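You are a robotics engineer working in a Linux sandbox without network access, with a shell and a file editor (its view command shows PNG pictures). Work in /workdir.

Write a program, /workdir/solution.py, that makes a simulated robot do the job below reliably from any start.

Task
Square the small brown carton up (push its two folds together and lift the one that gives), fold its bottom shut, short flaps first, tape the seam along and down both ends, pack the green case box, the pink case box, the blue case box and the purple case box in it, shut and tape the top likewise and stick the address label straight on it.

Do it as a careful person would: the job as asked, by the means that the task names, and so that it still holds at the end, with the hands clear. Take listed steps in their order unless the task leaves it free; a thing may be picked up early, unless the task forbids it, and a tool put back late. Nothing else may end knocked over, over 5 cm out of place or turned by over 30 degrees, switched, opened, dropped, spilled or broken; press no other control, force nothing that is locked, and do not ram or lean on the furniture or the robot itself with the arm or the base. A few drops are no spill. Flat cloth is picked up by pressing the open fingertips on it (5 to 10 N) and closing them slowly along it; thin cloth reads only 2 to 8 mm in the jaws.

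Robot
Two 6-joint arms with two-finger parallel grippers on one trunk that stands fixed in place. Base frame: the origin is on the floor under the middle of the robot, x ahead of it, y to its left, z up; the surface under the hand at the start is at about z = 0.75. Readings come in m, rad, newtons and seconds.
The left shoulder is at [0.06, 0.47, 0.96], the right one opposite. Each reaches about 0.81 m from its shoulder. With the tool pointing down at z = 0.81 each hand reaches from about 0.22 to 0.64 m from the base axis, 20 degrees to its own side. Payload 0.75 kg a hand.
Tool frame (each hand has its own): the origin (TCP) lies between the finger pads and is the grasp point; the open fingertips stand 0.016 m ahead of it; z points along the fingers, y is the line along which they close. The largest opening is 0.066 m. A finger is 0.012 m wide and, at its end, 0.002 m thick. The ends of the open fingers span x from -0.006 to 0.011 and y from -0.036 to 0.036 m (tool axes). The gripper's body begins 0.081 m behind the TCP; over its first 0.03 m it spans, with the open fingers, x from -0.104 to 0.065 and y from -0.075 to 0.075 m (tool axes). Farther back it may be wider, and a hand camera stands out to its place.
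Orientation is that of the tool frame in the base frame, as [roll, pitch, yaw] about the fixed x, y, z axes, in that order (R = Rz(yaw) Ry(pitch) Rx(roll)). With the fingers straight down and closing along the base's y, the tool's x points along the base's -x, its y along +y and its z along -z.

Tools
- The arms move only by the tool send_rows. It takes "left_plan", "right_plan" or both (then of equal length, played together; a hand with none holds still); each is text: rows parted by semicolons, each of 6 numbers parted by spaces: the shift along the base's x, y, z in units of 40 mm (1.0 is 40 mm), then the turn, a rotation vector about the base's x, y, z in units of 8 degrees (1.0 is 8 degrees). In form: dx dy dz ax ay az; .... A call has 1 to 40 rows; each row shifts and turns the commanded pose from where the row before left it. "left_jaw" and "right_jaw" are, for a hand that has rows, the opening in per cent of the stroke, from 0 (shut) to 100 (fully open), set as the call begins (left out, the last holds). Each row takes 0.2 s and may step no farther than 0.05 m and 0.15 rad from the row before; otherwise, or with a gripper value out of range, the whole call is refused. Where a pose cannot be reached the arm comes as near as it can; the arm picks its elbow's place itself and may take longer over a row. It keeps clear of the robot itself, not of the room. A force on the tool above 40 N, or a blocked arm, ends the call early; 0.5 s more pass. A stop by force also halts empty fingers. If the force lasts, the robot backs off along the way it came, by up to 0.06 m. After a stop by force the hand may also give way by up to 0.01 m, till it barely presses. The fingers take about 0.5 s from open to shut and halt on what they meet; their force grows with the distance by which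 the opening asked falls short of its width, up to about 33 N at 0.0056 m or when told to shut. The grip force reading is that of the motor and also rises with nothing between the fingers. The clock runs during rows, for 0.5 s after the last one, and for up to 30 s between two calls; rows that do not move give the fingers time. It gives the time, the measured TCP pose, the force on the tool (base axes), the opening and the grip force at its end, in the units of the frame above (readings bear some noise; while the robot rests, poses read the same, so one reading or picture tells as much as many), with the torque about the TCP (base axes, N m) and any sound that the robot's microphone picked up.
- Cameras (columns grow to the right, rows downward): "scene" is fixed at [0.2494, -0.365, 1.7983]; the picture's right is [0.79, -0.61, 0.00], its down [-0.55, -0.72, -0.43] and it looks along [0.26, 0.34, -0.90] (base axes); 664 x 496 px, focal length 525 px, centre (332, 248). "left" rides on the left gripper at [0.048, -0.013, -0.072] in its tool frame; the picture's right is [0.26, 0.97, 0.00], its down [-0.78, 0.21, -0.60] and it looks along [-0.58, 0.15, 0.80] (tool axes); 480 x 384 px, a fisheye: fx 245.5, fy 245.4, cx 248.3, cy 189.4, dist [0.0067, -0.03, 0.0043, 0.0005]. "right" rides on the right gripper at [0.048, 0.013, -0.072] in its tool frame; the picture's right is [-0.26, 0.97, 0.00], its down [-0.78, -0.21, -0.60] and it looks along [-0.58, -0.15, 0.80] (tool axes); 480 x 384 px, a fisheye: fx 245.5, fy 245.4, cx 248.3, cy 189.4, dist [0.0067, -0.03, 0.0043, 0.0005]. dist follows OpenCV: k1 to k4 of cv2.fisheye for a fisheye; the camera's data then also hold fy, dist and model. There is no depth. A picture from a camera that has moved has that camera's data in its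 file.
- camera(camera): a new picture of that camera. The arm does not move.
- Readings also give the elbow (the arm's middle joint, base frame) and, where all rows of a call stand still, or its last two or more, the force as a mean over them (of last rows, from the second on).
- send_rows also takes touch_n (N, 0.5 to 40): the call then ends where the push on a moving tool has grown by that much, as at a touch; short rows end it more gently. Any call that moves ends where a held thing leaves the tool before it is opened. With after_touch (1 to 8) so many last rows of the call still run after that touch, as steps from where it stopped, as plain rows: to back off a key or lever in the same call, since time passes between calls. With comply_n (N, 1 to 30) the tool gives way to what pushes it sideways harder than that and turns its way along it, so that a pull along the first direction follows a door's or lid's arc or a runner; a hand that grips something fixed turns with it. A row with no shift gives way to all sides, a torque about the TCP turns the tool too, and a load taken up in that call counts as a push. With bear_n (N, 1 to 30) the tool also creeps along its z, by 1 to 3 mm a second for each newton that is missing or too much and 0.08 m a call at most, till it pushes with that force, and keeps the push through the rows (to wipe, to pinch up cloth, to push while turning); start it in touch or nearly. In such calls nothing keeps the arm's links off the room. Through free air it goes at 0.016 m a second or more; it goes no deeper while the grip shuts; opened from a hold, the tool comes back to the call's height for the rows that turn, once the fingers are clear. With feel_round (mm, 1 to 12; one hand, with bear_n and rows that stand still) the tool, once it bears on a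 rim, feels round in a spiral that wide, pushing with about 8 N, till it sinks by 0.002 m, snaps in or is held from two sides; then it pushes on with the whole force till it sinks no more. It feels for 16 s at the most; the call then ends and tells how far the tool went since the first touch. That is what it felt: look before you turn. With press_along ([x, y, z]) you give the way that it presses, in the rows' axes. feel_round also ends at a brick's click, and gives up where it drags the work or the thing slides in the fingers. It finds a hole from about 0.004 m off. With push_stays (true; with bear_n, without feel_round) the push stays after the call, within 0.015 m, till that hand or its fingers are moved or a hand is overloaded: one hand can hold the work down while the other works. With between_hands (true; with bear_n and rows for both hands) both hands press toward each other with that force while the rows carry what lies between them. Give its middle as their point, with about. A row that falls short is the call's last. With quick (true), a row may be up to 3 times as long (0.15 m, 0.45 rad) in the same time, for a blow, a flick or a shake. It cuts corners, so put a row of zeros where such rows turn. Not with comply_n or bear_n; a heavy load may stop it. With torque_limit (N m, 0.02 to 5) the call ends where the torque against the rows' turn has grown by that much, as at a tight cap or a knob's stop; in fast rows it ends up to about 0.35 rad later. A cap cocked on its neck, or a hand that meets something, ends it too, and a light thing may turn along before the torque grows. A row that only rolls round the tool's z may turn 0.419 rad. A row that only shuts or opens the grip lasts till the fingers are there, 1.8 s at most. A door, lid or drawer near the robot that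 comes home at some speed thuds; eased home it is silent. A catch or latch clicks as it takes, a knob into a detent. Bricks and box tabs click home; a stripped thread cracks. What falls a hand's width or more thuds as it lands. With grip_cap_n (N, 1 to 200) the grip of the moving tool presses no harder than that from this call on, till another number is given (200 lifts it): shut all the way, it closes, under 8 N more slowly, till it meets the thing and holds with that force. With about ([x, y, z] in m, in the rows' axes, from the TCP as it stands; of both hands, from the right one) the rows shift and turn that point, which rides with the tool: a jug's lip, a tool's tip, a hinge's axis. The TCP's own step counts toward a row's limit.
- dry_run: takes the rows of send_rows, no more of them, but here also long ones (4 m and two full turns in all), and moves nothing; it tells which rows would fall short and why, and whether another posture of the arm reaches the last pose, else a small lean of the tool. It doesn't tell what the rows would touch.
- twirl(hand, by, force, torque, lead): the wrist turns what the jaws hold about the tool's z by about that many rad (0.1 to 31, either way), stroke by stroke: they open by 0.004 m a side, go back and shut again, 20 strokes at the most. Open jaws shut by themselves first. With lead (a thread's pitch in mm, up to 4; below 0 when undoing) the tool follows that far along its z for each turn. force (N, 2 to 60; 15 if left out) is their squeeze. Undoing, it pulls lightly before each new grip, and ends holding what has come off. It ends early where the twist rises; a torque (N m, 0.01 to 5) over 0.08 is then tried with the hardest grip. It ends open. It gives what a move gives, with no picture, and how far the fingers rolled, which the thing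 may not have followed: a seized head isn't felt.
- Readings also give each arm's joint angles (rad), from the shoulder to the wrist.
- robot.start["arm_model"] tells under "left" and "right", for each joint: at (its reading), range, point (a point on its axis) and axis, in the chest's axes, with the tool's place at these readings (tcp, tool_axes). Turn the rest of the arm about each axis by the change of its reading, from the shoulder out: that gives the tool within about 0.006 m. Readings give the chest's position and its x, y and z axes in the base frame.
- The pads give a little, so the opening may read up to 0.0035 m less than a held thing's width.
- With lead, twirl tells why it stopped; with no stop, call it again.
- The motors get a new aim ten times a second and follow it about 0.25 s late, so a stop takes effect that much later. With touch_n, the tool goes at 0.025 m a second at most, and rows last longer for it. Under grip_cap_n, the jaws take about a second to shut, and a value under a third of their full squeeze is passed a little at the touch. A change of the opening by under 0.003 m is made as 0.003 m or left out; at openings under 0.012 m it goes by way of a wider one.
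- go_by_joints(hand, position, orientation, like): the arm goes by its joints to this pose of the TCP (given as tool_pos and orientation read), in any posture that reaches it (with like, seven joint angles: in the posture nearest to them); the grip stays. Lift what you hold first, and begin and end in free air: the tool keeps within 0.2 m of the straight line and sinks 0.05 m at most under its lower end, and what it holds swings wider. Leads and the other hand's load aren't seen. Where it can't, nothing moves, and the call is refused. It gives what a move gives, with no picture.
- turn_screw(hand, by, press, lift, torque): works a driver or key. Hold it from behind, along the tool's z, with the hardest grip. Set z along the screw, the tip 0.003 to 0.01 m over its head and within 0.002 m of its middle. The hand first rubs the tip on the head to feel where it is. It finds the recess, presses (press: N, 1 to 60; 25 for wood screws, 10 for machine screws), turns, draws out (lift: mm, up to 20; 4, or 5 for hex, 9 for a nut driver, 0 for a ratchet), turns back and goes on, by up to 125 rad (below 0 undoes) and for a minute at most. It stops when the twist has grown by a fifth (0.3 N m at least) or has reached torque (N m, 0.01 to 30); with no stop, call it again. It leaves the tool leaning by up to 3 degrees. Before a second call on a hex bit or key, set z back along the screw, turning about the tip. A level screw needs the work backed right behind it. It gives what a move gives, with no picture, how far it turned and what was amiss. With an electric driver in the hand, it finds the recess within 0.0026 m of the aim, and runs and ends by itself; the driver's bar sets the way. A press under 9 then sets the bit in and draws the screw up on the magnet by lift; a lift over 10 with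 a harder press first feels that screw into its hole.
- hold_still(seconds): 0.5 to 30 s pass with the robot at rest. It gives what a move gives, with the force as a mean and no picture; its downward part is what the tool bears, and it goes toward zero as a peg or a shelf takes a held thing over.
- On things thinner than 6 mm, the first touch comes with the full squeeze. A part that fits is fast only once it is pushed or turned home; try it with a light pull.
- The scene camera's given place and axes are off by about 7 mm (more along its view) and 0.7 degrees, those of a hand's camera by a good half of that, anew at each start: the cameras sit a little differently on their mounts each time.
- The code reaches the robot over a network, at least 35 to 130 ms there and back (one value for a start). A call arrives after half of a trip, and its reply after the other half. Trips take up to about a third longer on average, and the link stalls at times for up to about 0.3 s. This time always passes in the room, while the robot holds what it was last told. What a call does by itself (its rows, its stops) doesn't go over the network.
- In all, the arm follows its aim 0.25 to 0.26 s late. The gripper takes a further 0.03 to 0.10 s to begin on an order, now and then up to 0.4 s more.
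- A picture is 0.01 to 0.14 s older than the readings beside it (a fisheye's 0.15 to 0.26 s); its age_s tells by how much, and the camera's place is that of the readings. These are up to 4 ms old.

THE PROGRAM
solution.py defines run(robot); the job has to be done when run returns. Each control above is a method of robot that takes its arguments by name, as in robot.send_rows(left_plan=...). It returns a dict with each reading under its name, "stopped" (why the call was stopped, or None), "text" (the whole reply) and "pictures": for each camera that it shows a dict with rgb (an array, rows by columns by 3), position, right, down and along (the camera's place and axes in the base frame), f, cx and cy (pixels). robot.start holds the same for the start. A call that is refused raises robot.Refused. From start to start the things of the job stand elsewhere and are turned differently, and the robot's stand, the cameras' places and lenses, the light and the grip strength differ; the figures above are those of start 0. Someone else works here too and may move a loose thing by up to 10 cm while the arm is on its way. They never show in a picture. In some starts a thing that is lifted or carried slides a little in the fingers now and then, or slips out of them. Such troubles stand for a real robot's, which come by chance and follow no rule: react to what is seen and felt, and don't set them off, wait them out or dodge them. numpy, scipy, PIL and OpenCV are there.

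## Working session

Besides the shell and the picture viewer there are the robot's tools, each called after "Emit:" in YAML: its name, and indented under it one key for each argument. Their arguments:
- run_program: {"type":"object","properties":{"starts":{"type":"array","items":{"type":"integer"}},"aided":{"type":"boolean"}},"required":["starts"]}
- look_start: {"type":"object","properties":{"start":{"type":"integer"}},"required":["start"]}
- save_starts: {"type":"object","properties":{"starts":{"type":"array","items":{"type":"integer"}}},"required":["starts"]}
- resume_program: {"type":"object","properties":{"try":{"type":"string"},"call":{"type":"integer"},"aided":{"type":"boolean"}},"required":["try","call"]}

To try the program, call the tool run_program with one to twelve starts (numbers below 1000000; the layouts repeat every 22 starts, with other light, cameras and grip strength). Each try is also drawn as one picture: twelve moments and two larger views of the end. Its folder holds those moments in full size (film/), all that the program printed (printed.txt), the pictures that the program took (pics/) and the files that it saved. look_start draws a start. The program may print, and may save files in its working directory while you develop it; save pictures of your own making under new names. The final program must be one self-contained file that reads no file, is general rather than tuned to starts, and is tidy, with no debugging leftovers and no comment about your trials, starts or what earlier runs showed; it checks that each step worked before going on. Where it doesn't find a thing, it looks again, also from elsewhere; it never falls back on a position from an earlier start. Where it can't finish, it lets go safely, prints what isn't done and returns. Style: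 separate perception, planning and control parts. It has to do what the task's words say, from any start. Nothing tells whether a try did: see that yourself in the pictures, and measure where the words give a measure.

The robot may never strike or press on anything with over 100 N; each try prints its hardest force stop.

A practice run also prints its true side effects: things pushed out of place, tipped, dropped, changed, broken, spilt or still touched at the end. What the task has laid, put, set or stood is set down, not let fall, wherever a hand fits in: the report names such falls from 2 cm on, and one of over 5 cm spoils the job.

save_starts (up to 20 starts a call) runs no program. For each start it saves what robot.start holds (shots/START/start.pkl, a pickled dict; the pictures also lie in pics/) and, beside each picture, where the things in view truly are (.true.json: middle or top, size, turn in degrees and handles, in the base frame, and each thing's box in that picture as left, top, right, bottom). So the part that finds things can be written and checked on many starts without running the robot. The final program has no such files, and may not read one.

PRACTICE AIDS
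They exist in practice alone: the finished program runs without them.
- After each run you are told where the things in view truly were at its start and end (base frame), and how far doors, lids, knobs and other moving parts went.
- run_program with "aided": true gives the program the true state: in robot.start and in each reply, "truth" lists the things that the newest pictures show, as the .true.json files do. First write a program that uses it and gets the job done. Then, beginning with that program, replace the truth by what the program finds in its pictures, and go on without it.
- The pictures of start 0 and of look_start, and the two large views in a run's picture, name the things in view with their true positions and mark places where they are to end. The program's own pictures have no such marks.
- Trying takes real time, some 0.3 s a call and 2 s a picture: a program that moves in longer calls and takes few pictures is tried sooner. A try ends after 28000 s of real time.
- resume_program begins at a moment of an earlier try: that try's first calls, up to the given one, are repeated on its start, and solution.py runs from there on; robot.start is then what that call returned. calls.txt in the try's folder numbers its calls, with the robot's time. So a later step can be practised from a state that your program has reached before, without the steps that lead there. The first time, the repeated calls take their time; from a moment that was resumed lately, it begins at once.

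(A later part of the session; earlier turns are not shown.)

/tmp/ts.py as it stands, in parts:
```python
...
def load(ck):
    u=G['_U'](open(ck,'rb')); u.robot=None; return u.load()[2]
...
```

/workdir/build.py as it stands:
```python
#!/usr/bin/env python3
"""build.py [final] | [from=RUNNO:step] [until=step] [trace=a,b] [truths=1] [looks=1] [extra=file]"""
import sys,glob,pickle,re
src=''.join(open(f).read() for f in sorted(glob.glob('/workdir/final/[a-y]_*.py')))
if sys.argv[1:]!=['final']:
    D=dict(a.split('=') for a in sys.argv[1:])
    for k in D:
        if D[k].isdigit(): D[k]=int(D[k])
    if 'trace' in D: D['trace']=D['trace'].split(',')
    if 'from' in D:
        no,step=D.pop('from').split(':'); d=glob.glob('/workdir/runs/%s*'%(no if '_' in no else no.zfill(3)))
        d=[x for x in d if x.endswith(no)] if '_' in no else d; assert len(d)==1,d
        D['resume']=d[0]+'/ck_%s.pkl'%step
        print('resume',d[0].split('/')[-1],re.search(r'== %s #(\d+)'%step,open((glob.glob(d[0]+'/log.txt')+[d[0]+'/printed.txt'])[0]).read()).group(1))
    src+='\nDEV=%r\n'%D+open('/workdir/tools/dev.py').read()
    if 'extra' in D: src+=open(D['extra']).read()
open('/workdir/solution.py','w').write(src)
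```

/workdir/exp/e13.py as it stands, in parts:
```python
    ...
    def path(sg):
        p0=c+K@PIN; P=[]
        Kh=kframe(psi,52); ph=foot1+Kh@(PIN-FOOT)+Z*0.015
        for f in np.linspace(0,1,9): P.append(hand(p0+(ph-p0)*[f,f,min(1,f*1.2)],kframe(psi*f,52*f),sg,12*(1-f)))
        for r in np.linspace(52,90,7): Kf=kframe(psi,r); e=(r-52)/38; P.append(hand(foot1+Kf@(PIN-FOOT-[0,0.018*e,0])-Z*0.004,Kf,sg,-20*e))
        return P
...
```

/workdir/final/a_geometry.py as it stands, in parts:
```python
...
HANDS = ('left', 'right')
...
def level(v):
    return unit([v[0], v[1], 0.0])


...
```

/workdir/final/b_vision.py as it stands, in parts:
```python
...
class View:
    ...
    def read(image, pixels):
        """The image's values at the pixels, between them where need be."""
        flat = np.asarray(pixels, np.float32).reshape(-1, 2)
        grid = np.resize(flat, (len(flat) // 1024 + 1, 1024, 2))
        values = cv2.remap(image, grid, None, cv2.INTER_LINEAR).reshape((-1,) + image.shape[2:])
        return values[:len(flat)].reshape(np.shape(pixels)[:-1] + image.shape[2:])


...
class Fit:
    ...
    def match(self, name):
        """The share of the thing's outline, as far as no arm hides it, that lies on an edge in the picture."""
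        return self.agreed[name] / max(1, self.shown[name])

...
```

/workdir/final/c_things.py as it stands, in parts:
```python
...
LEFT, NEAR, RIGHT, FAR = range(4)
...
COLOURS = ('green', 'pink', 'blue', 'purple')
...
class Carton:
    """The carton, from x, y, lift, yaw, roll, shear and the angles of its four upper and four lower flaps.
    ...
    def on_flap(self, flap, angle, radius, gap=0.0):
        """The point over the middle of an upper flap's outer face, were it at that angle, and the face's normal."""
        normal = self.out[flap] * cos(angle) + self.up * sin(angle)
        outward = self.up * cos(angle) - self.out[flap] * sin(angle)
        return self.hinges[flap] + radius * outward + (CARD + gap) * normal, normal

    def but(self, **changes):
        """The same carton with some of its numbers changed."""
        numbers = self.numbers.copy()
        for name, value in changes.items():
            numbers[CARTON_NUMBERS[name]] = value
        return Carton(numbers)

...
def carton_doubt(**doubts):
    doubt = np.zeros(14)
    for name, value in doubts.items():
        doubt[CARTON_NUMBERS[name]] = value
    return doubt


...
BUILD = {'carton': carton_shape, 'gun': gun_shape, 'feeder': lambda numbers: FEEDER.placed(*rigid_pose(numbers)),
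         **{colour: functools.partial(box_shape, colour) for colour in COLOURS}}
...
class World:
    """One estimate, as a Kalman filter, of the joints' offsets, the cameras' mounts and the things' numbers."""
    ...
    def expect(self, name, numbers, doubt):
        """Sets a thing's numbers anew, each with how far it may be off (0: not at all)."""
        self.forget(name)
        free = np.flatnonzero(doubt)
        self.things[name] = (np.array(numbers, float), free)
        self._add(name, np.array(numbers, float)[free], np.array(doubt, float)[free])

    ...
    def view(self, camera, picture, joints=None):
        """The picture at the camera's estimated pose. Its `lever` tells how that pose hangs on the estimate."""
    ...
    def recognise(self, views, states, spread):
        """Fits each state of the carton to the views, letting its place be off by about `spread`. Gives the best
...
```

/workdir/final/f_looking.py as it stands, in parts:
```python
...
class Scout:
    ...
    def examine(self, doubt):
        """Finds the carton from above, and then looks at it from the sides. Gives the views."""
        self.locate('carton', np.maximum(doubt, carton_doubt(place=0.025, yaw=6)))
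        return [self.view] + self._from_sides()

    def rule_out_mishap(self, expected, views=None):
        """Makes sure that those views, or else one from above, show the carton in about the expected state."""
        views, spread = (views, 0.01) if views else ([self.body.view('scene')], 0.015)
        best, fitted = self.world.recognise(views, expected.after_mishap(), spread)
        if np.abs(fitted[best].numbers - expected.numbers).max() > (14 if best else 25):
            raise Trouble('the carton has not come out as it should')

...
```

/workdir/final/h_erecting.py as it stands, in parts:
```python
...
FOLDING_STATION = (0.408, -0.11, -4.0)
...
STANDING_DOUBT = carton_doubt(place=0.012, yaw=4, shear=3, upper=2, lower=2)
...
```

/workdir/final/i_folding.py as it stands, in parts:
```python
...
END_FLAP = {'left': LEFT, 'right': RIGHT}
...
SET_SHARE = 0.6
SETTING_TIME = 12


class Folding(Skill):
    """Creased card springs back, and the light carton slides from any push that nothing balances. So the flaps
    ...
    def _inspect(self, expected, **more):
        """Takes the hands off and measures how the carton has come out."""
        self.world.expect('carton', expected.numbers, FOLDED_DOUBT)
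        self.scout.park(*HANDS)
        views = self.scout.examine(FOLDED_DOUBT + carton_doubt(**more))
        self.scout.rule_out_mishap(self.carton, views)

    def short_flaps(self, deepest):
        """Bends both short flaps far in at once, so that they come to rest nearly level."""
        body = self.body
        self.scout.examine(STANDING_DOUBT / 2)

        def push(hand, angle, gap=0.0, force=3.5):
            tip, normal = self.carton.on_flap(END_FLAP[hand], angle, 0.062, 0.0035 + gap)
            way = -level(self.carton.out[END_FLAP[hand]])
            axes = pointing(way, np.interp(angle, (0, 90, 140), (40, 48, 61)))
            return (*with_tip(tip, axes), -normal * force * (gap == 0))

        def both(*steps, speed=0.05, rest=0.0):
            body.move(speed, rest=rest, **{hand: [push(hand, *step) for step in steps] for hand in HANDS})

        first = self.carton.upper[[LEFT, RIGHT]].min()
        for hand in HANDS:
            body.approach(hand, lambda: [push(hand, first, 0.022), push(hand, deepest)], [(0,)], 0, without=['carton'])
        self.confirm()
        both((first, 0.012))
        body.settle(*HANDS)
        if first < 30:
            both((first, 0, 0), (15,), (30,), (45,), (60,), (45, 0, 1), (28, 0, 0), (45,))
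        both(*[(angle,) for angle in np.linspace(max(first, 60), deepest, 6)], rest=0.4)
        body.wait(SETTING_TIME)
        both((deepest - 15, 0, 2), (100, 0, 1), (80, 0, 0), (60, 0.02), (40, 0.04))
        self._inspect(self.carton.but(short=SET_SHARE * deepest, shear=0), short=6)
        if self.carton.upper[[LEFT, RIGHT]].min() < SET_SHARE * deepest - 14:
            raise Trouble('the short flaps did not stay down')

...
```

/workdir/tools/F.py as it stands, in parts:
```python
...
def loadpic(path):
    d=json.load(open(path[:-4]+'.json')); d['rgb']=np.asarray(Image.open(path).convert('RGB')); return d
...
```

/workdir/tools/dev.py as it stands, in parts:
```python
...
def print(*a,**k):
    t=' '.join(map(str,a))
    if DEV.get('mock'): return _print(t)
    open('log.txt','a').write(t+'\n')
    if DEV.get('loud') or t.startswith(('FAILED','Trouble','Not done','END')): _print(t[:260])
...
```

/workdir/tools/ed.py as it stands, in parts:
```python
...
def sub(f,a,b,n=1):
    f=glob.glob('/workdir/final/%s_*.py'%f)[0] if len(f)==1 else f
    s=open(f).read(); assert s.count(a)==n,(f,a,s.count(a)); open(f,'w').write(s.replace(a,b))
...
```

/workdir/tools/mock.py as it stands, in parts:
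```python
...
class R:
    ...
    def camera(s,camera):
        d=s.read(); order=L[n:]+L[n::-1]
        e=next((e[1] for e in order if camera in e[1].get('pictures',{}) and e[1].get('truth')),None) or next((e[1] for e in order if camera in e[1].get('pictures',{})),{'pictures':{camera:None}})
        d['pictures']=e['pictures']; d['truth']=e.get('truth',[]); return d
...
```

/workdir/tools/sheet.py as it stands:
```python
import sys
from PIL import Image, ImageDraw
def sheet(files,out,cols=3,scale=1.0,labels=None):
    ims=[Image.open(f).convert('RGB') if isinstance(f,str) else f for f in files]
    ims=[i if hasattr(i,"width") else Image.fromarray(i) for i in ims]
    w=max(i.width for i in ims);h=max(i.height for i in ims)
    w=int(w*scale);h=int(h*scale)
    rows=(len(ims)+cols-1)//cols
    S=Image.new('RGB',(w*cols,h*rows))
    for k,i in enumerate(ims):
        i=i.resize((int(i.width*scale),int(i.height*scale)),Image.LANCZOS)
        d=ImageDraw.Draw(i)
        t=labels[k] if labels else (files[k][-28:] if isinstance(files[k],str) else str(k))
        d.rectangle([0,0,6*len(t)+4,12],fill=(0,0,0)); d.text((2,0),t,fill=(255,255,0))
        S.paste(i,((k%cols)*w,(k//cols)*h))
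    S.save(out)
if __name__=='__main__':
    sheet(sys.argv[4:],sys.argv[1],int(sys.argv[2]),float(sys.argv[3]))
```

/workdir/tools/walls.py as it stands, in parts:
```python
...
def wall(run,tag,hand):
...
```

```bash
cd /workdir && cp -r final /tmp/final_155_src && python3 - <<'E'
import sys; sys.path.insert(0,'tools')
from ed import *
sub('i','''SETTING_TIME = 12
''','''SETTING_TIME = 12
MOST_UNEVEN = 18
''')
sub('i','''        """Takes the hands off and measures how the carton has come out."""''','''        """Takes the hands off and measures how the carton has come out. Gives the views."""''')
sub('i','''        self.scout.rule_out_mishap(self.carton, views)

    def short_flaps(self, deepest):
        """Bends both short flaps far in at once, so that they come to rest nearly level."""
        body = self.body
        self.scout.examine(STANDING_DOUBT / 2)

        def push(hand, angle, gap=0.0, force=3.5):
            tip, normal = self.carton.on_flap(END_FLAP[hand], angle, 0.062, 0.0035 + gap)
''','''        self.scout.rule_out_mishap(self.carton, views)
        return views

    def _short_angles(self, views):
        """The angles of the two short flaps, of which one may have been bent without the other."""
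        carton = self.carton
        lopsided = [carton.but(short=angles) for bend in (25, 50, 75) for angles in ((bend, 0), (0, bend))]
        best, fitted = self.world.recognise(views, [carton, *lopsided], 0.003)
        if np.abs(fitted[best].upper - carton.upper)[[LEFT, RIGHT]].max() > MOST_UNEVEN / 2:
            self.world.expect('carton', fitted[best].numbers, STANDING_DOUBT / 2)
            self.scout.examine(STANDING_DOUBT / 2)
        return self.carton.upper[[LEFT, RIGHT]]

    def short_flaps(self, deepest):
        """Bends both short flaps far in at once, so that they come to rest nearly level. Uneven flaps don't balance
        each other: then the higher one is only bent to match the other, whose hand backs the end wall."""
        body, backing = self.body, None
        angles = self._short_angles(self.scout.examine(STANDING_DOUBT / 2))
        if np.ptp(angles) > MOST_UNEVEN and angles.min() < 40:
            backing, deepest = HANDS[angles.argmax()], np.clip(angles.max() / SET_SHARE, 45, 95)

        def push(hand, angle, gap=0.0, force=3.5):
            angle, radius, force = (0, -0.012, 0) if hand == backing else (min(angle, deepest), 0.062, force)
            tip, normal = self.carton.on_flap(END_FLAP[hand], angle, radius, 0.0035 + gap)
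''')
sub('i','''        first = self.carton.upper[[LEFT, RIGHT]].min()
''','''        first = angles.min()
''')
sub('i','''        self._inspect(self.carton.but(short=SET_SHARE * deepest, shear=0), short=6)
        if self.carton.upper[[LEFT, RIGHT]].min() < SET_SHARE * deepest - 14:
''','''        views = self._inspect(self.carton.but(short=np.maximum(angles, SET_SHARE * deepest), shear=0), short=6)
        if self._short_angles(views).min() < SET_SHARE * deepest - 14:
''')
E
grep -n "^HANDS\|^BUILD\|HEAD_START =\|_STATION =" final/*.py; grep -n "class Boxes" -A14 final/g_boxes.py; grep -n "class Taping" -A14 final/j_taping.py; grep -n "def fetch_gun" -A25 final/j_taping.py
cat > /tmp/x151.py <<'E'

def dev_setup(job):
    if job.scout.surveyed: return
    w=job.world; job.body.robot.n=690
    for c in COLOURS: BUILD.pop(c); job.scout.lying.discard(c); job.boxes.packed.add(c)
    job.boxes.slots=[]
    w.expect('carton',[*FOLDING_STATION[:2],0,FOLDING_STATION[2],0,0]+[0]*4+[90]*4,carton_doubt(place=.015,yaw=4,shear=1))
    job.taping.taped={'bottom'}; job.taping.sealed={'bottom'}
_sa=Folding._short_angles
def _sa2(self,views):
    b=self.carton.upper; t=_tm.process_time(); r=_sa(self,views); print('   short angles',b,'->',r,'%.1fs'%(_tm.process_time()-t)); return r
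Folding._short_angles=_sa2
E
timeout 200 python3 tools/mock2.py 19 2>&1 | tail -5
```

```text
final/a_geometry.py:28:HANDS = ('left', 'right')
final/c_things.py:138:BUILD = {'carton': carton_shape, 'gun': gun_shape, 'feeder': lambda numbers: FEEDER.placed(*rigid_pose(numbers)),
final/c_things.py:246:HEAD_START = 80
final/h_erecting.py:5:FOLDING_STATION = (0.408, -0.11, -4.0)
final/h_erecting.py:6:PACKING_STATION = (0.405, 0.05, 0.0)
final/h_erecting.py:7:TAPING_STATION = (0.435, -0.16, 55.0)
157:class Boxes(Skill):
158-    """Picks boxes up and sets them down."""
159-
160-    def __init__(self, body, scout):
161-        super().__init__(body, scout)
162-        self.packed, self.origins, self.awkward = set(), {}, set()
163-        self.slots, self.tidy = [(-1, -1), (-1, 1), (1, -1), (1, 1)], True
164-
165-    def _to_box(self, colour, lean, flip, skew):
166-        grip = compose(rigid_pose(self.world[colour]), box_grip(lean, flip, skew))
167-        return [backed(grip, 0.03, 0.025), backed(grip, 0.005, 0.022), grip, shifted(grip, Z * 0.06)]
168-
169-    @staticmethod
170-    def _to_place(held, numbers):
171-        down = compose(rigid_pose(numbers), inverse(held))
32:class Taping(Skill):
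33-    """Works the tape gun with the right hand."""
34-
35-    def __init__(self, body, scout):
36-        super().__init__(body, scout)
37-        self.gun_place = self.gripped_at = None
38-        self.line = self.steer = 0.0
39-        self.loose, self.regrips = False, 0
40-        self.taped, self.sealed, self.rejected = set(), set(), collections.Counter()
41-
42-    def _gun_at(self, along, height, slope, aside=0.0):
43-        """The tool's pose with the roller so far from the middle of the top, and the handle raised by `slope`."""
44-        carton = self.carton
45-        forward = -carton.along * cos(slope) - Z * sin(slope)
46-        axes = np.column_stack([forward, np.cross(carton.near, forward), carton.near])
116:    def fetch_gun(self):
117-        """Takes the gun up. If it has been dropped so that this cannot be done, it is first laid right."""
118-        if 'gun' not in self.world:
119-            self.scout.search('gun')
120-        try:
121-            if not self.world['gun'][5]:
122-                return self._take_gun()
123-        except NoRoom:
124-            if 'gun' not in self.world.fallen:
125-                raise
126-        return self._lay_right()
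127-
128-    def _take_gun(self):
129-        """Unless the gun has been dropped there, the place where it lies is the one to go back to."""
130-        body, arm = self.body, self.arms['right']
131-        skews = (0, -3, 3, -6, 6) + (-12, 12) * ('gun' in self.world.fallen)
132-        options = [(abs(tilt - 41) / 10 + abs(skew) / 6, tilt, skew) for tilt in (33, 37, 41, 43) for skew in skews]
133-        grip = body.approach('right', self._at_gun, options, 0.05, -0.005, without=['gun'])
134-        if not self._grip_handle(lambda: self._at_gun(*grip), 200):
135-            return
136-        if 'gun' not in self.world.fallen:
137-            self.gun_place, self.gripped_at = self.world['gun'], arm.goal
138-        arm.load = Load('gun', inverse(gun_grip(SETTLED_TILT)), GUN, GUN_BALLS, GUN_WEIGHT,
139-                        self._raised(self.gripped_at))
140-        self.world.forget('gun')
141-        self.scout.lying.discard('gun')
130 
```

```bash
cd /workdir && ./build.py extra=/tmp/x151.py until=top_long troubles=3 && ls runs | tail -50 | tr '\n' ' ' && grep "^==" runs/141_start115/log.txt | tr '\n' ';' && ls runs/141_start115/look*.pkl | wc -l && nproc
cat > /tmp/fp.py <<'E'
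exec(open('/workdir/tools/F.py').read())
import re
from multiprocessing import Pool
def one(d):
    out=[]
    try:
        marks=re.findall(r'== (\S+) #(\d+)',open(d+'/log.txt').read()); looks=sorted(int(os.path.basename(f)[4:-4]) for f in glob.glob(d+'/look*.pkl'))
        pics={}
        for f in glob.glob(d+'/pics/*.png'): pics[f]=cv2.imread(f)[::8,::8].astype(int)
        def at(n):
            W,given,fix,cam,rd=pickle.load(open('%s/look%03d.pkl'%(d,n),'rb')); w=World(); w.__dict__=W; j=cv2.imread('%s/look%03d.jpg'%(d,n))[::8,::8]
            f=min((f for f in pics if cam in f),key=lambda f:np.abs(pics[f]-j).mean()); return w,cam,loadpic(f),rd.get(cam)
        for k,(name,n) in enumerate(marks):
            if re.match(r'(top|bottom)_short$',name):
                mine=[l for l in looks if int(marks[k-1][1])<l<=int(n)]
                for tag,ns in (('pre',mine[:3]),('post',mine[-3:])):
                    L=[at(l) for l in ns]; w=L[-1][0]; views=[w.view(c,p,r) for _,c,p,r in L]; carton=Carton(w['carton']); t=time.process_time()
                    lop=[carton.but(short=a) for b in (25,50,75) for a in ((b,0),(0,b))]
                    best,fit=w.recognise(views,[carton,*lop],.003); e=np.abs(fit[best].upper-carton.upper)[[0,2]].max()
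                    out.append('%s %s %s %s best %d e %.1f was %s now %s %.1fs'%(os.path.basename(d),name,tag,''.join(v.camera[0] for v in views),best,e,np.round(carton.upper),np.round(fit[best].upper),time.process_time()-t))
    except Exception as e: out.append('%s ERR %r'%(d,e))
    return out
ds=[d for r in ('141','136','151','125') for d in sorted(glob.glob('/workdir/runs/%s_start*'%r)) if os.path.exists(d+'/log.txt')]
with Pool(3) as p:
    for o in p.imap(one,ds): print('\n'.join(o),flush=True)
E
(OMP_NUM_THREADS=1 OPENBLAS_NUM_THREADS=1 nohup python3 /tmp/fp.py > /tmp/fp.txt 2>&1 &) ; sleep 45; cat /tmp/fp.txt | head -20
```

```text
141_start119 141_start120 141_start121 142_start121 143_start121 144_start121 145_start121 146_start121 147_start121 148_start121 149_start121 150_start121 151_start122 151_start123 151_start124 151_start125 151_start126 151_start127 151_start128 151_start129 151_start130 151_start131 151_start132 151_start133 152_start134 152_start135 152_start136 152_start137 152_start138 152_start139 152_start140 152_start141 152_start142 152_start143 152_start144 152_start145 153_start137 154_start137 155_start146 155_start147 155_start148 155_start149 155_start150 155_start151 155_start152 155_start153 155_start154 155_start155 155_start156 155_start157 == survey #39 t56;== clear_pink #47 t68;== clear_pink2 #63 t92;== clear_blue #83 t120;== clear_green #99 t146;== clear_purple #117 t175;== square #144 t238;== stand #157 t270;== bottom_short #183 t331;== bottom_fork #209 t389;== bottom_long #230 t444;== slide_to_bottom_tape #264 t503;== gun #276 t526;== bottom_tape #342 t622;== gun_back #357 t657;== bottom_inspect #367 t677;== slide_to_flip #397 t735;== flip #425 t795;== green #446 t836;== pink #471 t881;== blue #491 t918;== purple #512 t958;== slide_to_top_short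 #540 t1012;== top_short #568 t1067;== top_fork #593 t1123;== top_long #614 t1180;== slide_to_top_tape #647 t1237;== gun2 #659 t1259;== top_tape #722 t1350;== gun_back2 #738 t1386;== top_inspect #748 t1405;== peel #768 t1438;== label #793 t1486;== label_inspect #795 t1486;130
2
141_start110 bottom_short pre slr best 0 e 0.2 was [ 1.  0. -0.  2.] now [ 1.  0. -0.  2.] 1.5s
141_start110 bottom_short post slr best 0 e 0.2 was [82. -0. 83.  1.] now [82. -0. 83.  1.] 1.6s
141_start110 top_short pre slr best 0 e 0.5 was [ 1.  3. -0. -0.] now [ 0.  3.  0. -0.] 1.5s
141_start110 top_short post slr best 0 e 0.1 was [77.  2. 77. -1.] now [77.  2. 77. -1.] 1.5s
141_start111 bottom_short pre slr best 0 e 0.0 was [ 1.  1. -0.  1.] now [ 1. -2. -0.  1.] 1.6s
141_start111 bottom_short post slr best 0 e 0.2 was [84. -0. 83.  0.] now [84. -1. 84.  0.] 1.5s
141_start111 top_short pre slr best 0 e 0.0 was [ 1.  1. -0. -0.] now [ 1.  1. -0. -0.] 1.6s
141_start111 top_short post slr best 0 e 0.1 was [77.  1. 77. -0.] now [77. -1. 77. -0.] 1.4s
141_start112 bottom_short pre slr best 0 e 0.2 was [ 1. -0. -0.  1.] now [ 1.  7. -0.  2.] 1.6s
141_start112 bottom_short post slr best 0 e 0.6 was [83.  0. 84. -0.] now [84. -0. 84.  1.] 1.7s
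141_start112 top_short pre slr best 0 e 0.1 was [ 0. -1.  0.  1.] now [ 0. -1.  1.  1.] 1.6s
141_start112 top_short post slr best 0 e 0.3 was [75. -1. 79.  0.] now [75. -2. 79.  1.] 1.6s
141_start113 bottom_short pre slr best 0 e 0.2 was [-0. -0. -1. -0.] now [-0.  0. -1. -0.] 1.3s
141_start113 bottom_short post slr best 0 e 0.1 was [83.  1. 83. -1.] now [83.  0. 82. -1.] 1.4s
141_start113 top_short pre slr best 0 e 0.2 was [ 0.  1. -1. -1.] now [ 0.  1. -1. -1.] 1.6s
141_start113 top_short post slr best 0 e 0.2 was [76.  0. 77. -1.] now [75.  0. 77. -1.] 1.5s
141_start114 bottom_short pre slr best 0 e 0.1 was [ 1. -1.  0. -1.] now [ 1. -1. -0. -1.] 1.4s
141_start114 bottom_short post slr best 0 e 0.1 was [83.  0. 83. -1.] now [83. -0. 83. -1.] 1.6s
141_start114 top_short pre slr best 0 e 0.1 was [ 1.  1. -0. -0.] now [ 1.  1.  0. -0.] 1.4s
141_start114 top_short post slr best 0 e 0.3 was [77.  0. 77. -0.] now [77. -0. 77. -0.] 1.4s
```

Emit:
resume_program:
  try: "155_start151"
  call: 690

```text
start 151: the program ran to its end; ended at 1606 s after 146 calls; force stops 3, the hardest at 40 N; side effects: none; picture: runs/156_start151/film.png
truly, at the start (base frame, m): green case box middle [0.637, -0.144, 0.769], turned -103.0 degrees; small brown carton inside top [0.385, -0.235, 0.838], turned -90.0 degrees; pink case box middle [0.326, 0.017, 0.769], turned -121.0 degrees; blue case box middle [0.474, 0.044, 0.769], turned -118.0 degrees; purple case box middle [0.651, -0.359, 0.769], turned -3.0 degrees; address label middle [0.575, 0.01, 0.825], turned -90.0 degrees; small brown carton back wall middle [0.43, -0.405, 0.762], turned to 178.0 degrees (shut 90.0, open 0.0); small brown carton back top flap middle [0.524, -0.405, 0.762], turned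 to 0.0 degrees (shut 90.0, open 0.0); small brown carton back bottom flap middle [0.336, -0.405, 0.762], turned to 0.0 degrees (shut 90.0, open 0.0); small brown carton front top flap middle [0.524, -0.235, 0.752], turned to 0.0 degrees (shut 90.0, open 0.0); small brown carton left wall middle [0.43, -0.2, 0.759], turned to 2.0 degrees (shut 90.0, open 0.0); small brown carton front bottom flap middle [0.336, -0.235, 0.752], turned to 0.0 degrees (shut 90.0, open 0.0); small brown carton left top flap middle [0.52, -0.2, 0.759], turned to 0.0 degrees (shut 90.0, open 0.0); red tape gun middle [0.449, -0.653, 0.779], turned 5.0 degrees; small brown carton left bottom flap middle [0.34, -0.2, 0.759], turned to 0.0 degrees (shut 90.0, open 0.0); leaflet middle [0.819, -0.37, 0.883], turned -90.0 degrees
truly, at the end (base frame, m): small brown carton middle [0.485, -0.113, 0.802], turned -93.0 degrees; green case box middle [0.431, -0.172, 0.776], turned -92.0 degrees; blue case box middle [0.439, -0.045, 0.776], turned -91.0 degrees; address label middle [0.575, 0.01, 0.825], turned -90.0 degrees; small brown carton right top flap middle [0.392, -0.19, 0.85], turned to 89.5 degrees (shut 90.0, open 0.0); small brown carton left top flap middle [0.404, -0.033, 0.85], turned to 88.9 degrees (shut 90.0, open 0.0); small brown carton back top flap middle [0.345, -0.112, 0.88], turned to 51.8 degrees (shut 90.0, open 0.0); small brown carton right wall middle [0.391, -0.233, 0.802], turned to 87.7 degrees (shut 90.0, open 0.0); small brown carton left wall middle [0.404, 0.01, 0.802], turned to 87.7 degrees (shut 90.0, open 0.0); small brown carton front top flap middle [0.45, -0.111, 0.879], turned to 53.2 degrees (shut 90.0, open 0.0); small brown carton back wall middle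 [0.311, -0.11, 0.802], turned to 92.3 degrees (shut 90.0, open 0.0); small brown carton front bottom flap middle [0.441, -0.111, 0.752], turned to 90.0 degrees (shut 90.0, open 0.0); label feeder middle [0.601, 0.01, 0.787], turned -90.0 degrees
truly, parts that move: small brown carton back wall turns from 90 (shut) to 0 (open) degrees: 178 at the start, 45 to 178 on the way, 92.3 at the end; small brown carton back top flap turns from 90 (shut) to 0 (open) degrees: 0 at the start, -16.7 to 90.3 on the way, 51.8 at the end; small brown carton back bottom flap turns from 90 (shut) to 0 (open) degrees: 0 at the start, -4.3 to 90.3 on the way, 90.1 at the end; small brown carton front top flap turns from 90 (shut) to 0 (open) degrees: 0 at the start, -0.7 to 90.3 on the way, 53.2 at the end; small brown carton left wall turns from 90 (shut) to 0 (open) degrees: 2 at the start, 2 to 135 on the way, 87.7 at the end; small brown carton front bottom flap turns from 90 (shut) to 0 (open) degrees: 0 at the start, 0 to 90.3 on the way, 90 at the end; small brown carton left top flap turns from 90 (shut) to 0 (open) degrees: 0 at the start, -1.3 to 118.7 on the way, 88.9 at the end; small brown carton left bottom flap turns from 90 (shut) to 0 (open) degrees: 0 at the start, 0 to 138 on the way, 89.7 at the end
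```

```bash
cd /workdir; cat runs/156_start151/log.txt | cut -c1-170; echo; wc -l /tmp/fp.txt; grep -c "best 0" /tmp/fp.txt; awk '$6!=0 || $8>3' /tmp/fp.txt; pgrep -f fp.py | wc -l
```

```text
   #695 look scene car!
   #701 look left car!
   #704 look left car!
   #720 look right car!
    est [ 402 -107  804] yaw -3.4 roll 0 sh 1.1 up [0 0 0 0]
== survey #729 t1362
   recognised 1 3 [ 0.4  -0.11  0.   -2.76  0.    1.97 32.65 -4.25 -0.56 -0.64]
   short angles [ 0.165 -0.226 -0.438 -0.738] -> [32.989 -0.555] 1.6s
   short angles [33.174 -4.201 27.749 -0.784] -> [33.174 27.749] 1.5s
    est [ 401 -105  805] yaw -2.9 roll 0 sh 2.2 up [33 -4 28 -1]
== top_short #762 t1429
   short angles [33.338 -4.243 27.704 -0.771] -> [33.338 27.704] 1.5s
   short angles [71.739 -4.648 77.484 -0.978] -> [71.739 77.484] 1.4s
    est [ 402 -104  805] yaw -2.7 roll 0 sh 1.9 up [72 -5 77 -1]
== top_short2 #790 t1489
    est [ 402 -105  805] yaw -2.7 roll 0 sh 2.1 up [86 34 88 -1]
== top_fork #816 t1547
    est [ 403 -106  805] yaw -2.4 roll 0 sh 2.2 up [89 52 89 53]
== top_long #836 t1603

180 /tmp/fp.txt
180
141_start115 top_short pre slr best 0 e 5.5 was [ 0. -0.  0.  1.] now [6. 1. 1. 1.] 1.4s
141_start116 top_short pre slr best 0 e 4.9 was [ 0.  0.  0. -0.] now [ 5.  1.  1. -0.] 1.3s
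141_start117 bottom_short pre slr best 0 e 4.8 was [ 1.  0. -1.  0.] now [5. 1. 0. 0.] 1.3s
136_start93 top_short pre slr best 0 e 3.7 was [ 1.  2. -0.  0.] now [ 5.  2. -0.  0.] 1.5s
125_start89 bottom_short pre slr best 0 e 5.0 was [ 1.  0. -1.  1.] now [ 6. -0.  0.  2.] 1.6s
125_start94 top_short pre slr best 0 e 5.5 was [ 1.  2. -0.  0.] now [6. 2. 0. 1.] 1.5s
0
```

```bash
cd /workdir && sed -n 1,125p final/h_erecting.py; grep camera runs/155_start151/calls.txt | awk '$1>35 && $1<260{printf "%s(%s) ", $1,$2}'; grep -l '"flat"' runs/1[2-5]*/printed.txt | xargs grep -h -c '"flat"' | tr '\n' ' '; grep '"flat"' runs/1[2-5]*/printed.txt | cut -c1-150
```

```text
# ======================================================================================
# The steps: squaring the carton up, standing it on end, sliding it and turning it over
# ======================================================================================

FOLDING_STATION = (0.408, -0.11, -4.0)
PACKING_STATION = (0.405, 0.05, 0.0)
TAPING_STATION = (0.435, -0.16, 55.0)
CORNER_JAWS = 0.040
# While the carton is squared up: angles of its end walls, and how far each hand leans at them.
STOP_LEANS = ((45, 55, 65, 74, 80), (24, 30, 36, 44, 50))
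LIFTER_LEANS = ((38, 45, 55, 65, 74, 80, 88), (5, 0, -8, -18, -25, -30, -32))
FIRST_SQUEEZE, MOST_SQUEEZE = 20, 28
FINGER_FLANK = np.array([-0.00916, 0, 0.005])
FLAT_DOUBT = carton_doubt(place=0.004, yaw=1.5)
TUBE_DOUBT = carton_doubt(place=0.012, yaw=4, shear=6, upper=2, lower=2)
STANDING_DOUBT = carton_doubt(place=0.012, yaw=4, shear=3, upper=2, lower=2)


class Erecting(Skill):
    """Brings the carton into shape and into place."""

    def __init__(self, body, scout):
        super().__init__(body, scout)
        self.squeeze = FIRST_SQUEEZE

    def room_for(self, cartons):
        """How near the other things come to the carton in any of those states."""
        others = Shape.joined([self.world.shape(name) for name in self.scout.lying - {'carton'}])
        return min(others.distance(corners(carton.shape)).min() for carton in cartons)

    @staticmethod
    def opened(flat, angle, shift=0.0):
        """The lying carton with its end walls at that angle to the table, the wall under it shifted along."""
        slide = flat.along * (HALF_WIDTH * (-sin(flat.shear) - cos(angle)) + shift)
        return flat.but(place=(flat.middle + slide)[:2], shear=angle - 90)

    def _shift(self, flat):
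        """How far the carton is slid along as it opens, for the right hand to reach over it."""
        return min(0.0, -0.14 - self.opened(flat, 90).middle[1])

    def _squaring_cost(self, flat):
        states = [flat] + [self.opened(flat, angle, self._shift(flat)) for angle in (60, 90, 135)]
        right_tip = flat.middle - flat.along * 0.23
        gun = self.world.shape('gun').distance(right_tip[None] + Z * 0.02)[0]
        return (max(0, 1 - self.room_for(states) / 0.025) * 4 + max(0, 1 - gun / 0.05) * 4 + abs(flat.yaw) / 12
                + abs(flat.middle[0] - 0.42) / 0.04 + max(0, abs(flat.middle[1] + 0.19) - 0.04) / 0.04)

    def better_place(self):
        """The flat carton where both hands reach it and it has room to open, unless it lies about as well now."""
        flat = self.carton
        goals = [flat.but(place=(x, y), yaw=0) for x in (0.385, 0.40, 0.42) for y in np.arange(-0.28, -0.05, 0.03)]
        goal = min(goals, key=lambda g: self._squaring_cost(g) + 3 * norm(g.middle - flat.middle))
        better = self._squaring_cost(flat) > self._squaring_cost(goal) + 0.8
        return goal if better and norm(goal.middle - flat.middle) > 0.01 else None

    def place_flat(self):
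        self.scout.park('left')
        self.scout.locate('carton', FLAT_DOUBT)
        flat, goal = self.carton, self.better_place()
        if goal:
            spot = np.r_[(flat.middle - flat.along * 0.02)[:2], TABLE + 2 * CARD]
            dragged = self.drag('right', 'carton', spot, np.r_[goal.middle[:2], 0], 9, 0.05)
            self.world.expect('carton', dragged, FLAT_DOUBT)
            self.scout.park('right')
            self.scout.locate('carton', FLAT_DOUBT * 4)

    def square(self):
        """The left fingers stop the fold that lies on the table while the right ones push the other fold toward
        it and lift it, the harder the oftener it has not given. The walls are then bent well past upright, so that
        they spring back to square."""
        body, flat = self.body, self.carton
        shift, along = self._shift(flat), flat.along
        first = 2 if flat.is_flat else 90 + flat.shear
        felt = dict.fromkeys(HANDS, 0.0)
        # Tilted so, the left wrist neither comes straight nor has to reach too far.
        tilt = np.interp(flat.yaw, (-18, -12, 0, 20), (0.3, 0.18, 0.18, -0.16))

        def foot(offset):
            return np.r_[self.opened(self.carton, 90).middle[:2], TABLE] + along * offset

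        def stop(angle, moved=0.0, height=0.0):
            lean = np.interp(angle, *STOP_LEANS)
            axes = frame(-flat.up * tilt - along * sin(lean) - Z * cos(lean), -flat.up)
            return with_tip(foot(HALF_LENGTH + 0.006 + moved + felt['left']) + Z * height, axes)

        def lifter(angle, moved=0.0, height=0.0, lean=None):
            lean = np.interp(angle, *LIFTER_LEANS) if lean is None else lean
            fold = foot(moved + felt['right'] - HALF_LENGTH - 2 * HALF_WIDTH * cos(angle))
            axes = frame(along * sin(lean) - Z * cos(lean) - flat.up * np.interp(angle, (25, 90), (0, 0.25)), flat.up)
            return fold + Z * (0.005 + 2 * HALF_WIDTH * sin(angle) + height) - axes @ FINGER_FLANK, axes

        def both(angle, force, stop_press=12.0, press=0.0, share=0.0, height=0.0):
            """At that angle of the end walls: the squeeze, how hard each hand presses down, the share of the shift."""
            angle = max(angle, first)
            left = (*stop(angle, shift * share, 0.003 * (share > 0)), -along * force - Z * stop_press)
            return left, (*lifter(angle, shift * share, height), along * force - Z * press)

        def go(*steps, speed=0.05):
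            body.move(speed, 25, left=[left for left, _ in steps], right=[right for _, right in steps])

        def outside(height):
            return {'left': stop(first, 0.008, height), 'right': lifter(first, -0.008, height)}

        for hand in HANDS:
            body.approach(hand, lambda: [outside(0.05)[hand], outside(0.015)[hand]], [(0,)], 0)
        self.refine(FLAT_DOUBT, 'left', 'right', 'scene')
        body.move(**outside(0.012))
        body.settle(*HANDS)
        body.move(0.02, **{hand: (*pose, -2 * Z) for hand, pose in outside(0).items()})
        if flat.is_flat:
            go(both(2, 7, 2, 2), speed=0.02)
            felt = {hand: arm.lag @ along for hand, arm in self.arms.items()}
            go(both(2, 1, 6, 2), both(2, 1, 12, 2))
            most, self.squeeze = self.squeeze, min(self.squeeze + 4, MOST_SQUEEZE)
            go(both(2, 12, 12, 1), both(5, most - 4), both(9, most - 2), both(14, most), both(20, most), both(27, 14),
               speed=0.035)
            go(both(38, 9, 4))
            if self.arms['right'].lag @ along > 0.005 or self.arms['left'].lag[2] > 0.007:
                self.scout.rule_out_mishap(self.opened(self.carton, 38))
        else:
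            go(both(first, 3, 4), both(27, 6, 4), both(38, 6, 4), speed=0.035)
        go(both(45, 7, 0, 0, 0.45), both(55, 6, 0, 0, 1), both(65, 5, 0, 2, 1), both(74, 4, 0, 4, 1),
           both(80, 3, 0, 6, 1, -0.002), both(88, 3, 0, 10, 1, -0.004))
        away = stop(90, shift + 0.03, 0.015)
        body.move(left=[away, shifted(away, along * 0.09 + Z * 0.05)])
36(52.2) 38(55.1) 40(61.7) 41(62.1) 44(64.7) 54(84.6) 59(97.4) 60(97.6) 63(99.9) 72(115.9) 77(129.8) 78(130.3) 81(132.8) 90(150.2) 92(153.7) 106(177.2) 109(187.5) 112(192.3) 115(202.2) 116(202.9) 126(219.8) 127(220.4) 141(242.4) 144(250.6) 147(255.0) 150(264.4) 151(265.0) 163(285.4) 166(292.8) 169(297.5) 172(307.4) 175(313.7) 176(314.0) 179(316.3) 188(334.5) 192(346.5) 193(346.8) 198(350.8) 209(372.5) 213(382.9) 214(383.0) 218(386.4) 228(407.3) 232(419.2) 233(419.5) 238(423.5) 249(444.1) 252(452.7) 253(453.0) 254(453.4) 1 1 3 runs/136_start107/printed.txt:Trouble at "flat": stopped in row 16 (right hand): the force on the tool passed its limit at 40 N (the readings are from
runs/151_start129/printed.txt:Trouble at "flat": stopped in row 15 (right hand): the force on the tool passed its limit at 40 N (the readings are from
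runs/155_start151/printed.txt:Trouble at "flat": stopped in row 15 (right hand): the force on the tool passed its limit at 40 N (the readings are from
runs/155_start151/printed.txt:Trouble at "flat": stopped in row 5 (right hand): the force on the tool passed its limit at 40 N (the readings are from 
runs/155_start151/printed.txt:Trouble at "flat": stopped in row 5 (right hand): the force on the tool passed its limit at 40 N (the readings are from 
```

```bash
cd /workdir && grep -n "def drag" -A36 final/g_boxes.py; grep -n -B3 -A12 'STOP' runs/151_start129/log.txt | head -50 | cut -c1-190; cat > /tmp/z3.py <<'E'
import sys,glob,os,cv2,numpy as np
d='/workdir/runs/155_start151'
cam=[int(l.split()[0]) for l in open(d+'/calls.txt') if l.split()[0].isdigit() and 'camera' in l]
pics=sorted([f for f in glob.glob(d+'/pics/*.png') if not os.path.basename(f).startswith('000')],key=lambda f:int(os.path.basename(f).split('_')[0]))
cam=cam[-len(pics):]; ims=[]
for c,f in zip(cam,pics):
    if 90<=c<=180 and 'scene' in f:
        im=cv2.imread(f)[70:370,140:600]; cv2.putText(im,str(c),(4,16),0,.6,(0,0,255),2); ims.append(im)
ims+=[ims[0]*0]*(-len(ims)%4)
cv2.imwrite('/workdir/view/a.png',np.vstack([np.hstack(ims[i:i+4]) for i in range(0,len(ims),4)]))
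E
python3 /tmp/z3.py; sed -n 90,135p runs/155_start151/calls.txt | tr '\n' ';'
```

```text
128:    def drag(self, hand, name, spot, goal, force, opening):
129-        """Presses the fingertips on a spot of a thing's top and slides it to the goal (x, y, yaw). They grip the
130-        better, the steeper they stand."""
131-        now = self.world[name]
132-        middle, swing = np.r_[now[:2], 0], goal[2] - now[3]
133-
134-        def make(bearing, pitch, roll, push=0):
135-            axes = pointing(rz(bearing) @ X, pitch, roll)
136-            path = [with_tip(middle + share * np.r_[goal[:2] - now[:2], 0] + rz(share * swing) @ (spot - middle),
137-                             rz(share * swing) @ axes) for share in (0, 0.5, 1)]
138-            way = np.r_[unit(goal[:2] - now[:2]) * 0.3, -1]
139-            on = [(*shifted(pose, Z * (0.004 + 0.005 * cos(pitch))), push * (way if k else -Z))
140-                  for k, pose in enumerate(path)]
141-            return [shifted(path[0], Z * 0.04), shifted(path[0], Z * 0.015), *on, shifted(path[-1], Z * 0.04)]
142-
143-        options = [((90 - pitch) / 15, bearing, pitch, roll) for bearing in range(-90, 91, 15)
144-                   for pitch in (88, 78, 68, 60, 53, 46) for roll in (0, 180)]
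145-        arguments = self.body.approach(hand, make, options, opening, without=[name])
146-        poses = make(*arguments, force)
147-        self.body.move(**{hand: poses[1]})
148-        self.body.settle(hand)
149-        self.body.move(0.03, **{hand: poses[2]}, rest=0.4)
150-        self.body.move(0.04, 15, **{hand: poses[3:5]}, rest=0.4)
151-        here = self.arms[hand].pose
152-        self.body.move(0.04, **{hand: [(*here, -0.5 * force * Z), shifted(here, Z * 0.05)]})
153-        now[[0, 1, 3]] = goal
154-        return now
155-
156-
157-class Boxes(Skill):
158-    """Picks boxes up and sets them down."""
159-
160-    def __init__(self, body, scout):
161-        super().__init__(body, scout)
162-        self.packed, self.origins, self.awkward = set(), {}, set()
163-        self.slots, self.tidy = [(-1, -1), (-1, 1), (1, -1), (1, 1)], True
164-
6-== clear_blue2 #78 t120
7-    est [ 430 -320  756] yaw 0.2 roll -90 sh -88.0 up [0 0 0 0]
8-== clear_blue3 #97 t156
9:  #104 STOP stopped in row 15 (right hand): the force on the tool passed its limit at 40 N (the readin
10-   at #104 _send:1319 < move:1347 < drag:1730 < place_flat:2038
11-   #104  |R tip 407 -258 766 e(0 0 0) F(0 3 3) g50.2
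12-    est [ 430 -320  756] yaw 0.2 roll -90 sh -88.0 up [0 0 0 0]
13-Trouble at "flat": stopped in row 15 (right hand): the force on the tool passed its limit at 40 N (the readings are from after the stop); the commanded pose is now the measured one
14-== flat #105 t171
15-    est [ 408 -244  757] yaw -3.0 roll -90 sh -87.7 up [0 0 0 0]
16-== recover #122 t210
17-    est [ 408 -243  757] yaw -3.2 roll -90 sh -87.7 up [0 0 0 0]
18-== flat2 #132 t227
19-    est [ 407 -238  757] yaw -5.7 roll -90 sh -87.7 up [0 0 0 0]
20-== flat3 #141 t242
21-    est [ 405 -236  757] yaw -6.3 roll -90 sh -87.7 up [0 0 0 0]
--
31-== clear_purple #224 t379
32-    est [ 406 -237  757] yaw -6.2 roll -90 sh -87.7 up [0 0 0 0]
33-== clear_purple2 #241 t413
34:  #257 STOP stopped in row 22 (right hand): the force on the tool passed its limit at 40 N (the readin
35-   at #257 _send:1319 < move:1347 < square:2103
36-   #257  |L tip 441 90 814 e(0 2 -1) F(-2 1 0) g0.0 |R tip 417 -186 874 e(0 0 0) F(-1 1 6) g0.0
37-    est [ 406 -237  757] yaw -6.1 roll -90 sh -87.7 up [0 0 0 0]
38-Trouble at "square": stopped in row 22 (right hand): the force on the tool passed its limit at 40 N (the readings are from after the stop); the commanded pose is now the measured one
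39-== square #258 t447
40-   recognised 5 1 [  0.38  -0.17   0.   -16.15 -90.     1.98   0.     0.     0.     0.  ]
41-   #271 look left gun! car!
42-   recognised 5 3 [  0.38  -0.17   0.   -16.18 -90.     1.85   0.     0.     0.     0.  ]
43-    est [ 384 -168  838] yaw -16.2 roll -90 sh 1.8 up [0 0 0 0]
44-== recover2 #278 t488
45-    est [ 393 -108  886] yaw -4.2 roll 0 sh -1.0 up [ 1  1 -1  0]
46-== stand #292 t520
--
52-== bottom_long #365 t693
53-    est [ 431 -161  886] yaw 56.5 roll 0 sh -1.8 up [88 52 88 53]
54-== slide_to_bottom_tape #399 t751
55:  #408 STOP stopped in row 12 (right hand): the held thing left the tool; the commanded pose is now th
56-   at #408 _send:1319 < move:1347 < take_gun:2451
57-   #408  |L tip 352 -3 1076 e(1 -3 -1) F(0 0 0) g65.9 |R tip 452 -694 855 e(0 0 0) F(0 0 0) g0.0
58-    est [ 432 -160  886] yaw 56.6 roll 0 sh -1.9 up [88 52 88 53]
59-Trouble at "gun": stopped in row 12 (right hand): the held thing left the tool; the commanded pose is now the measured one
60-== gun #409 t771
61-    est [ 432 -161  886] yaw 56.7 roll 0 sh -2.1 up [89 52 89 53]
62-== recover3 #429 t816
63-   at #440 _check_gun:2460 < take_gun:2452
64-   #440  |R tip 468 -740 913 e(3 -1 2) F(2 -3 -9) g21.6
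65-    est [ 432 -160  886] yaw 56.7 roll 0 sh -2.1 up [89 52 89 53]
66-Trouble at "gun": the tape gun has slid in the fingers
67-== gun2 #441 t838
90 150.2 s camera;91 153.6 s send_rows;92 153.7 s camera;93 157.6 s send_rows;94 158.8 s send_rows;95 159.5 s send_rows;96 160.3 s send_rows;97 161.0 s send_rows;98 162.4 s send_rows;99 165.9 s send_rows;100 167.5 s send_rows;101 169.1 s send_rows;102 170.2 s send_rows;103 173.2 s send_rows;104 174.0 s go_by_joints;105 177.2 s send_rows;106 177.2 s camera;107 186.5 s send_rows;108 187.5 s send_rows;109 187.5 s camera;110 191.3 s send_rows;111 192.2 s send_rows;112 192.3 s camera;113 198.9 s send_rows;114 202.1 s send_rows;115 202.2 s camera;116 202.9 s camera;117 207.2 s send_rows;118 208.4 s send_rows;119 209.3 s send_rows;120 210.1 s send_rows;121 210.9 s send_rows;122 212.2 s send_rows;123 214.0 s send_rows;124 216.4 s send_rows;125 219.7 s send_rows;126 219.8 s camera;127 220.4 s camera;128 224.9 s send_rows;129 226.0 s send_rows;130 226.8 s send_rows;131 227.5 s send_rows;132 228.3 s send_rows;133 229.7 s send_rows;134 231.0 s send_rows;135 232.7 s send_rows;
```

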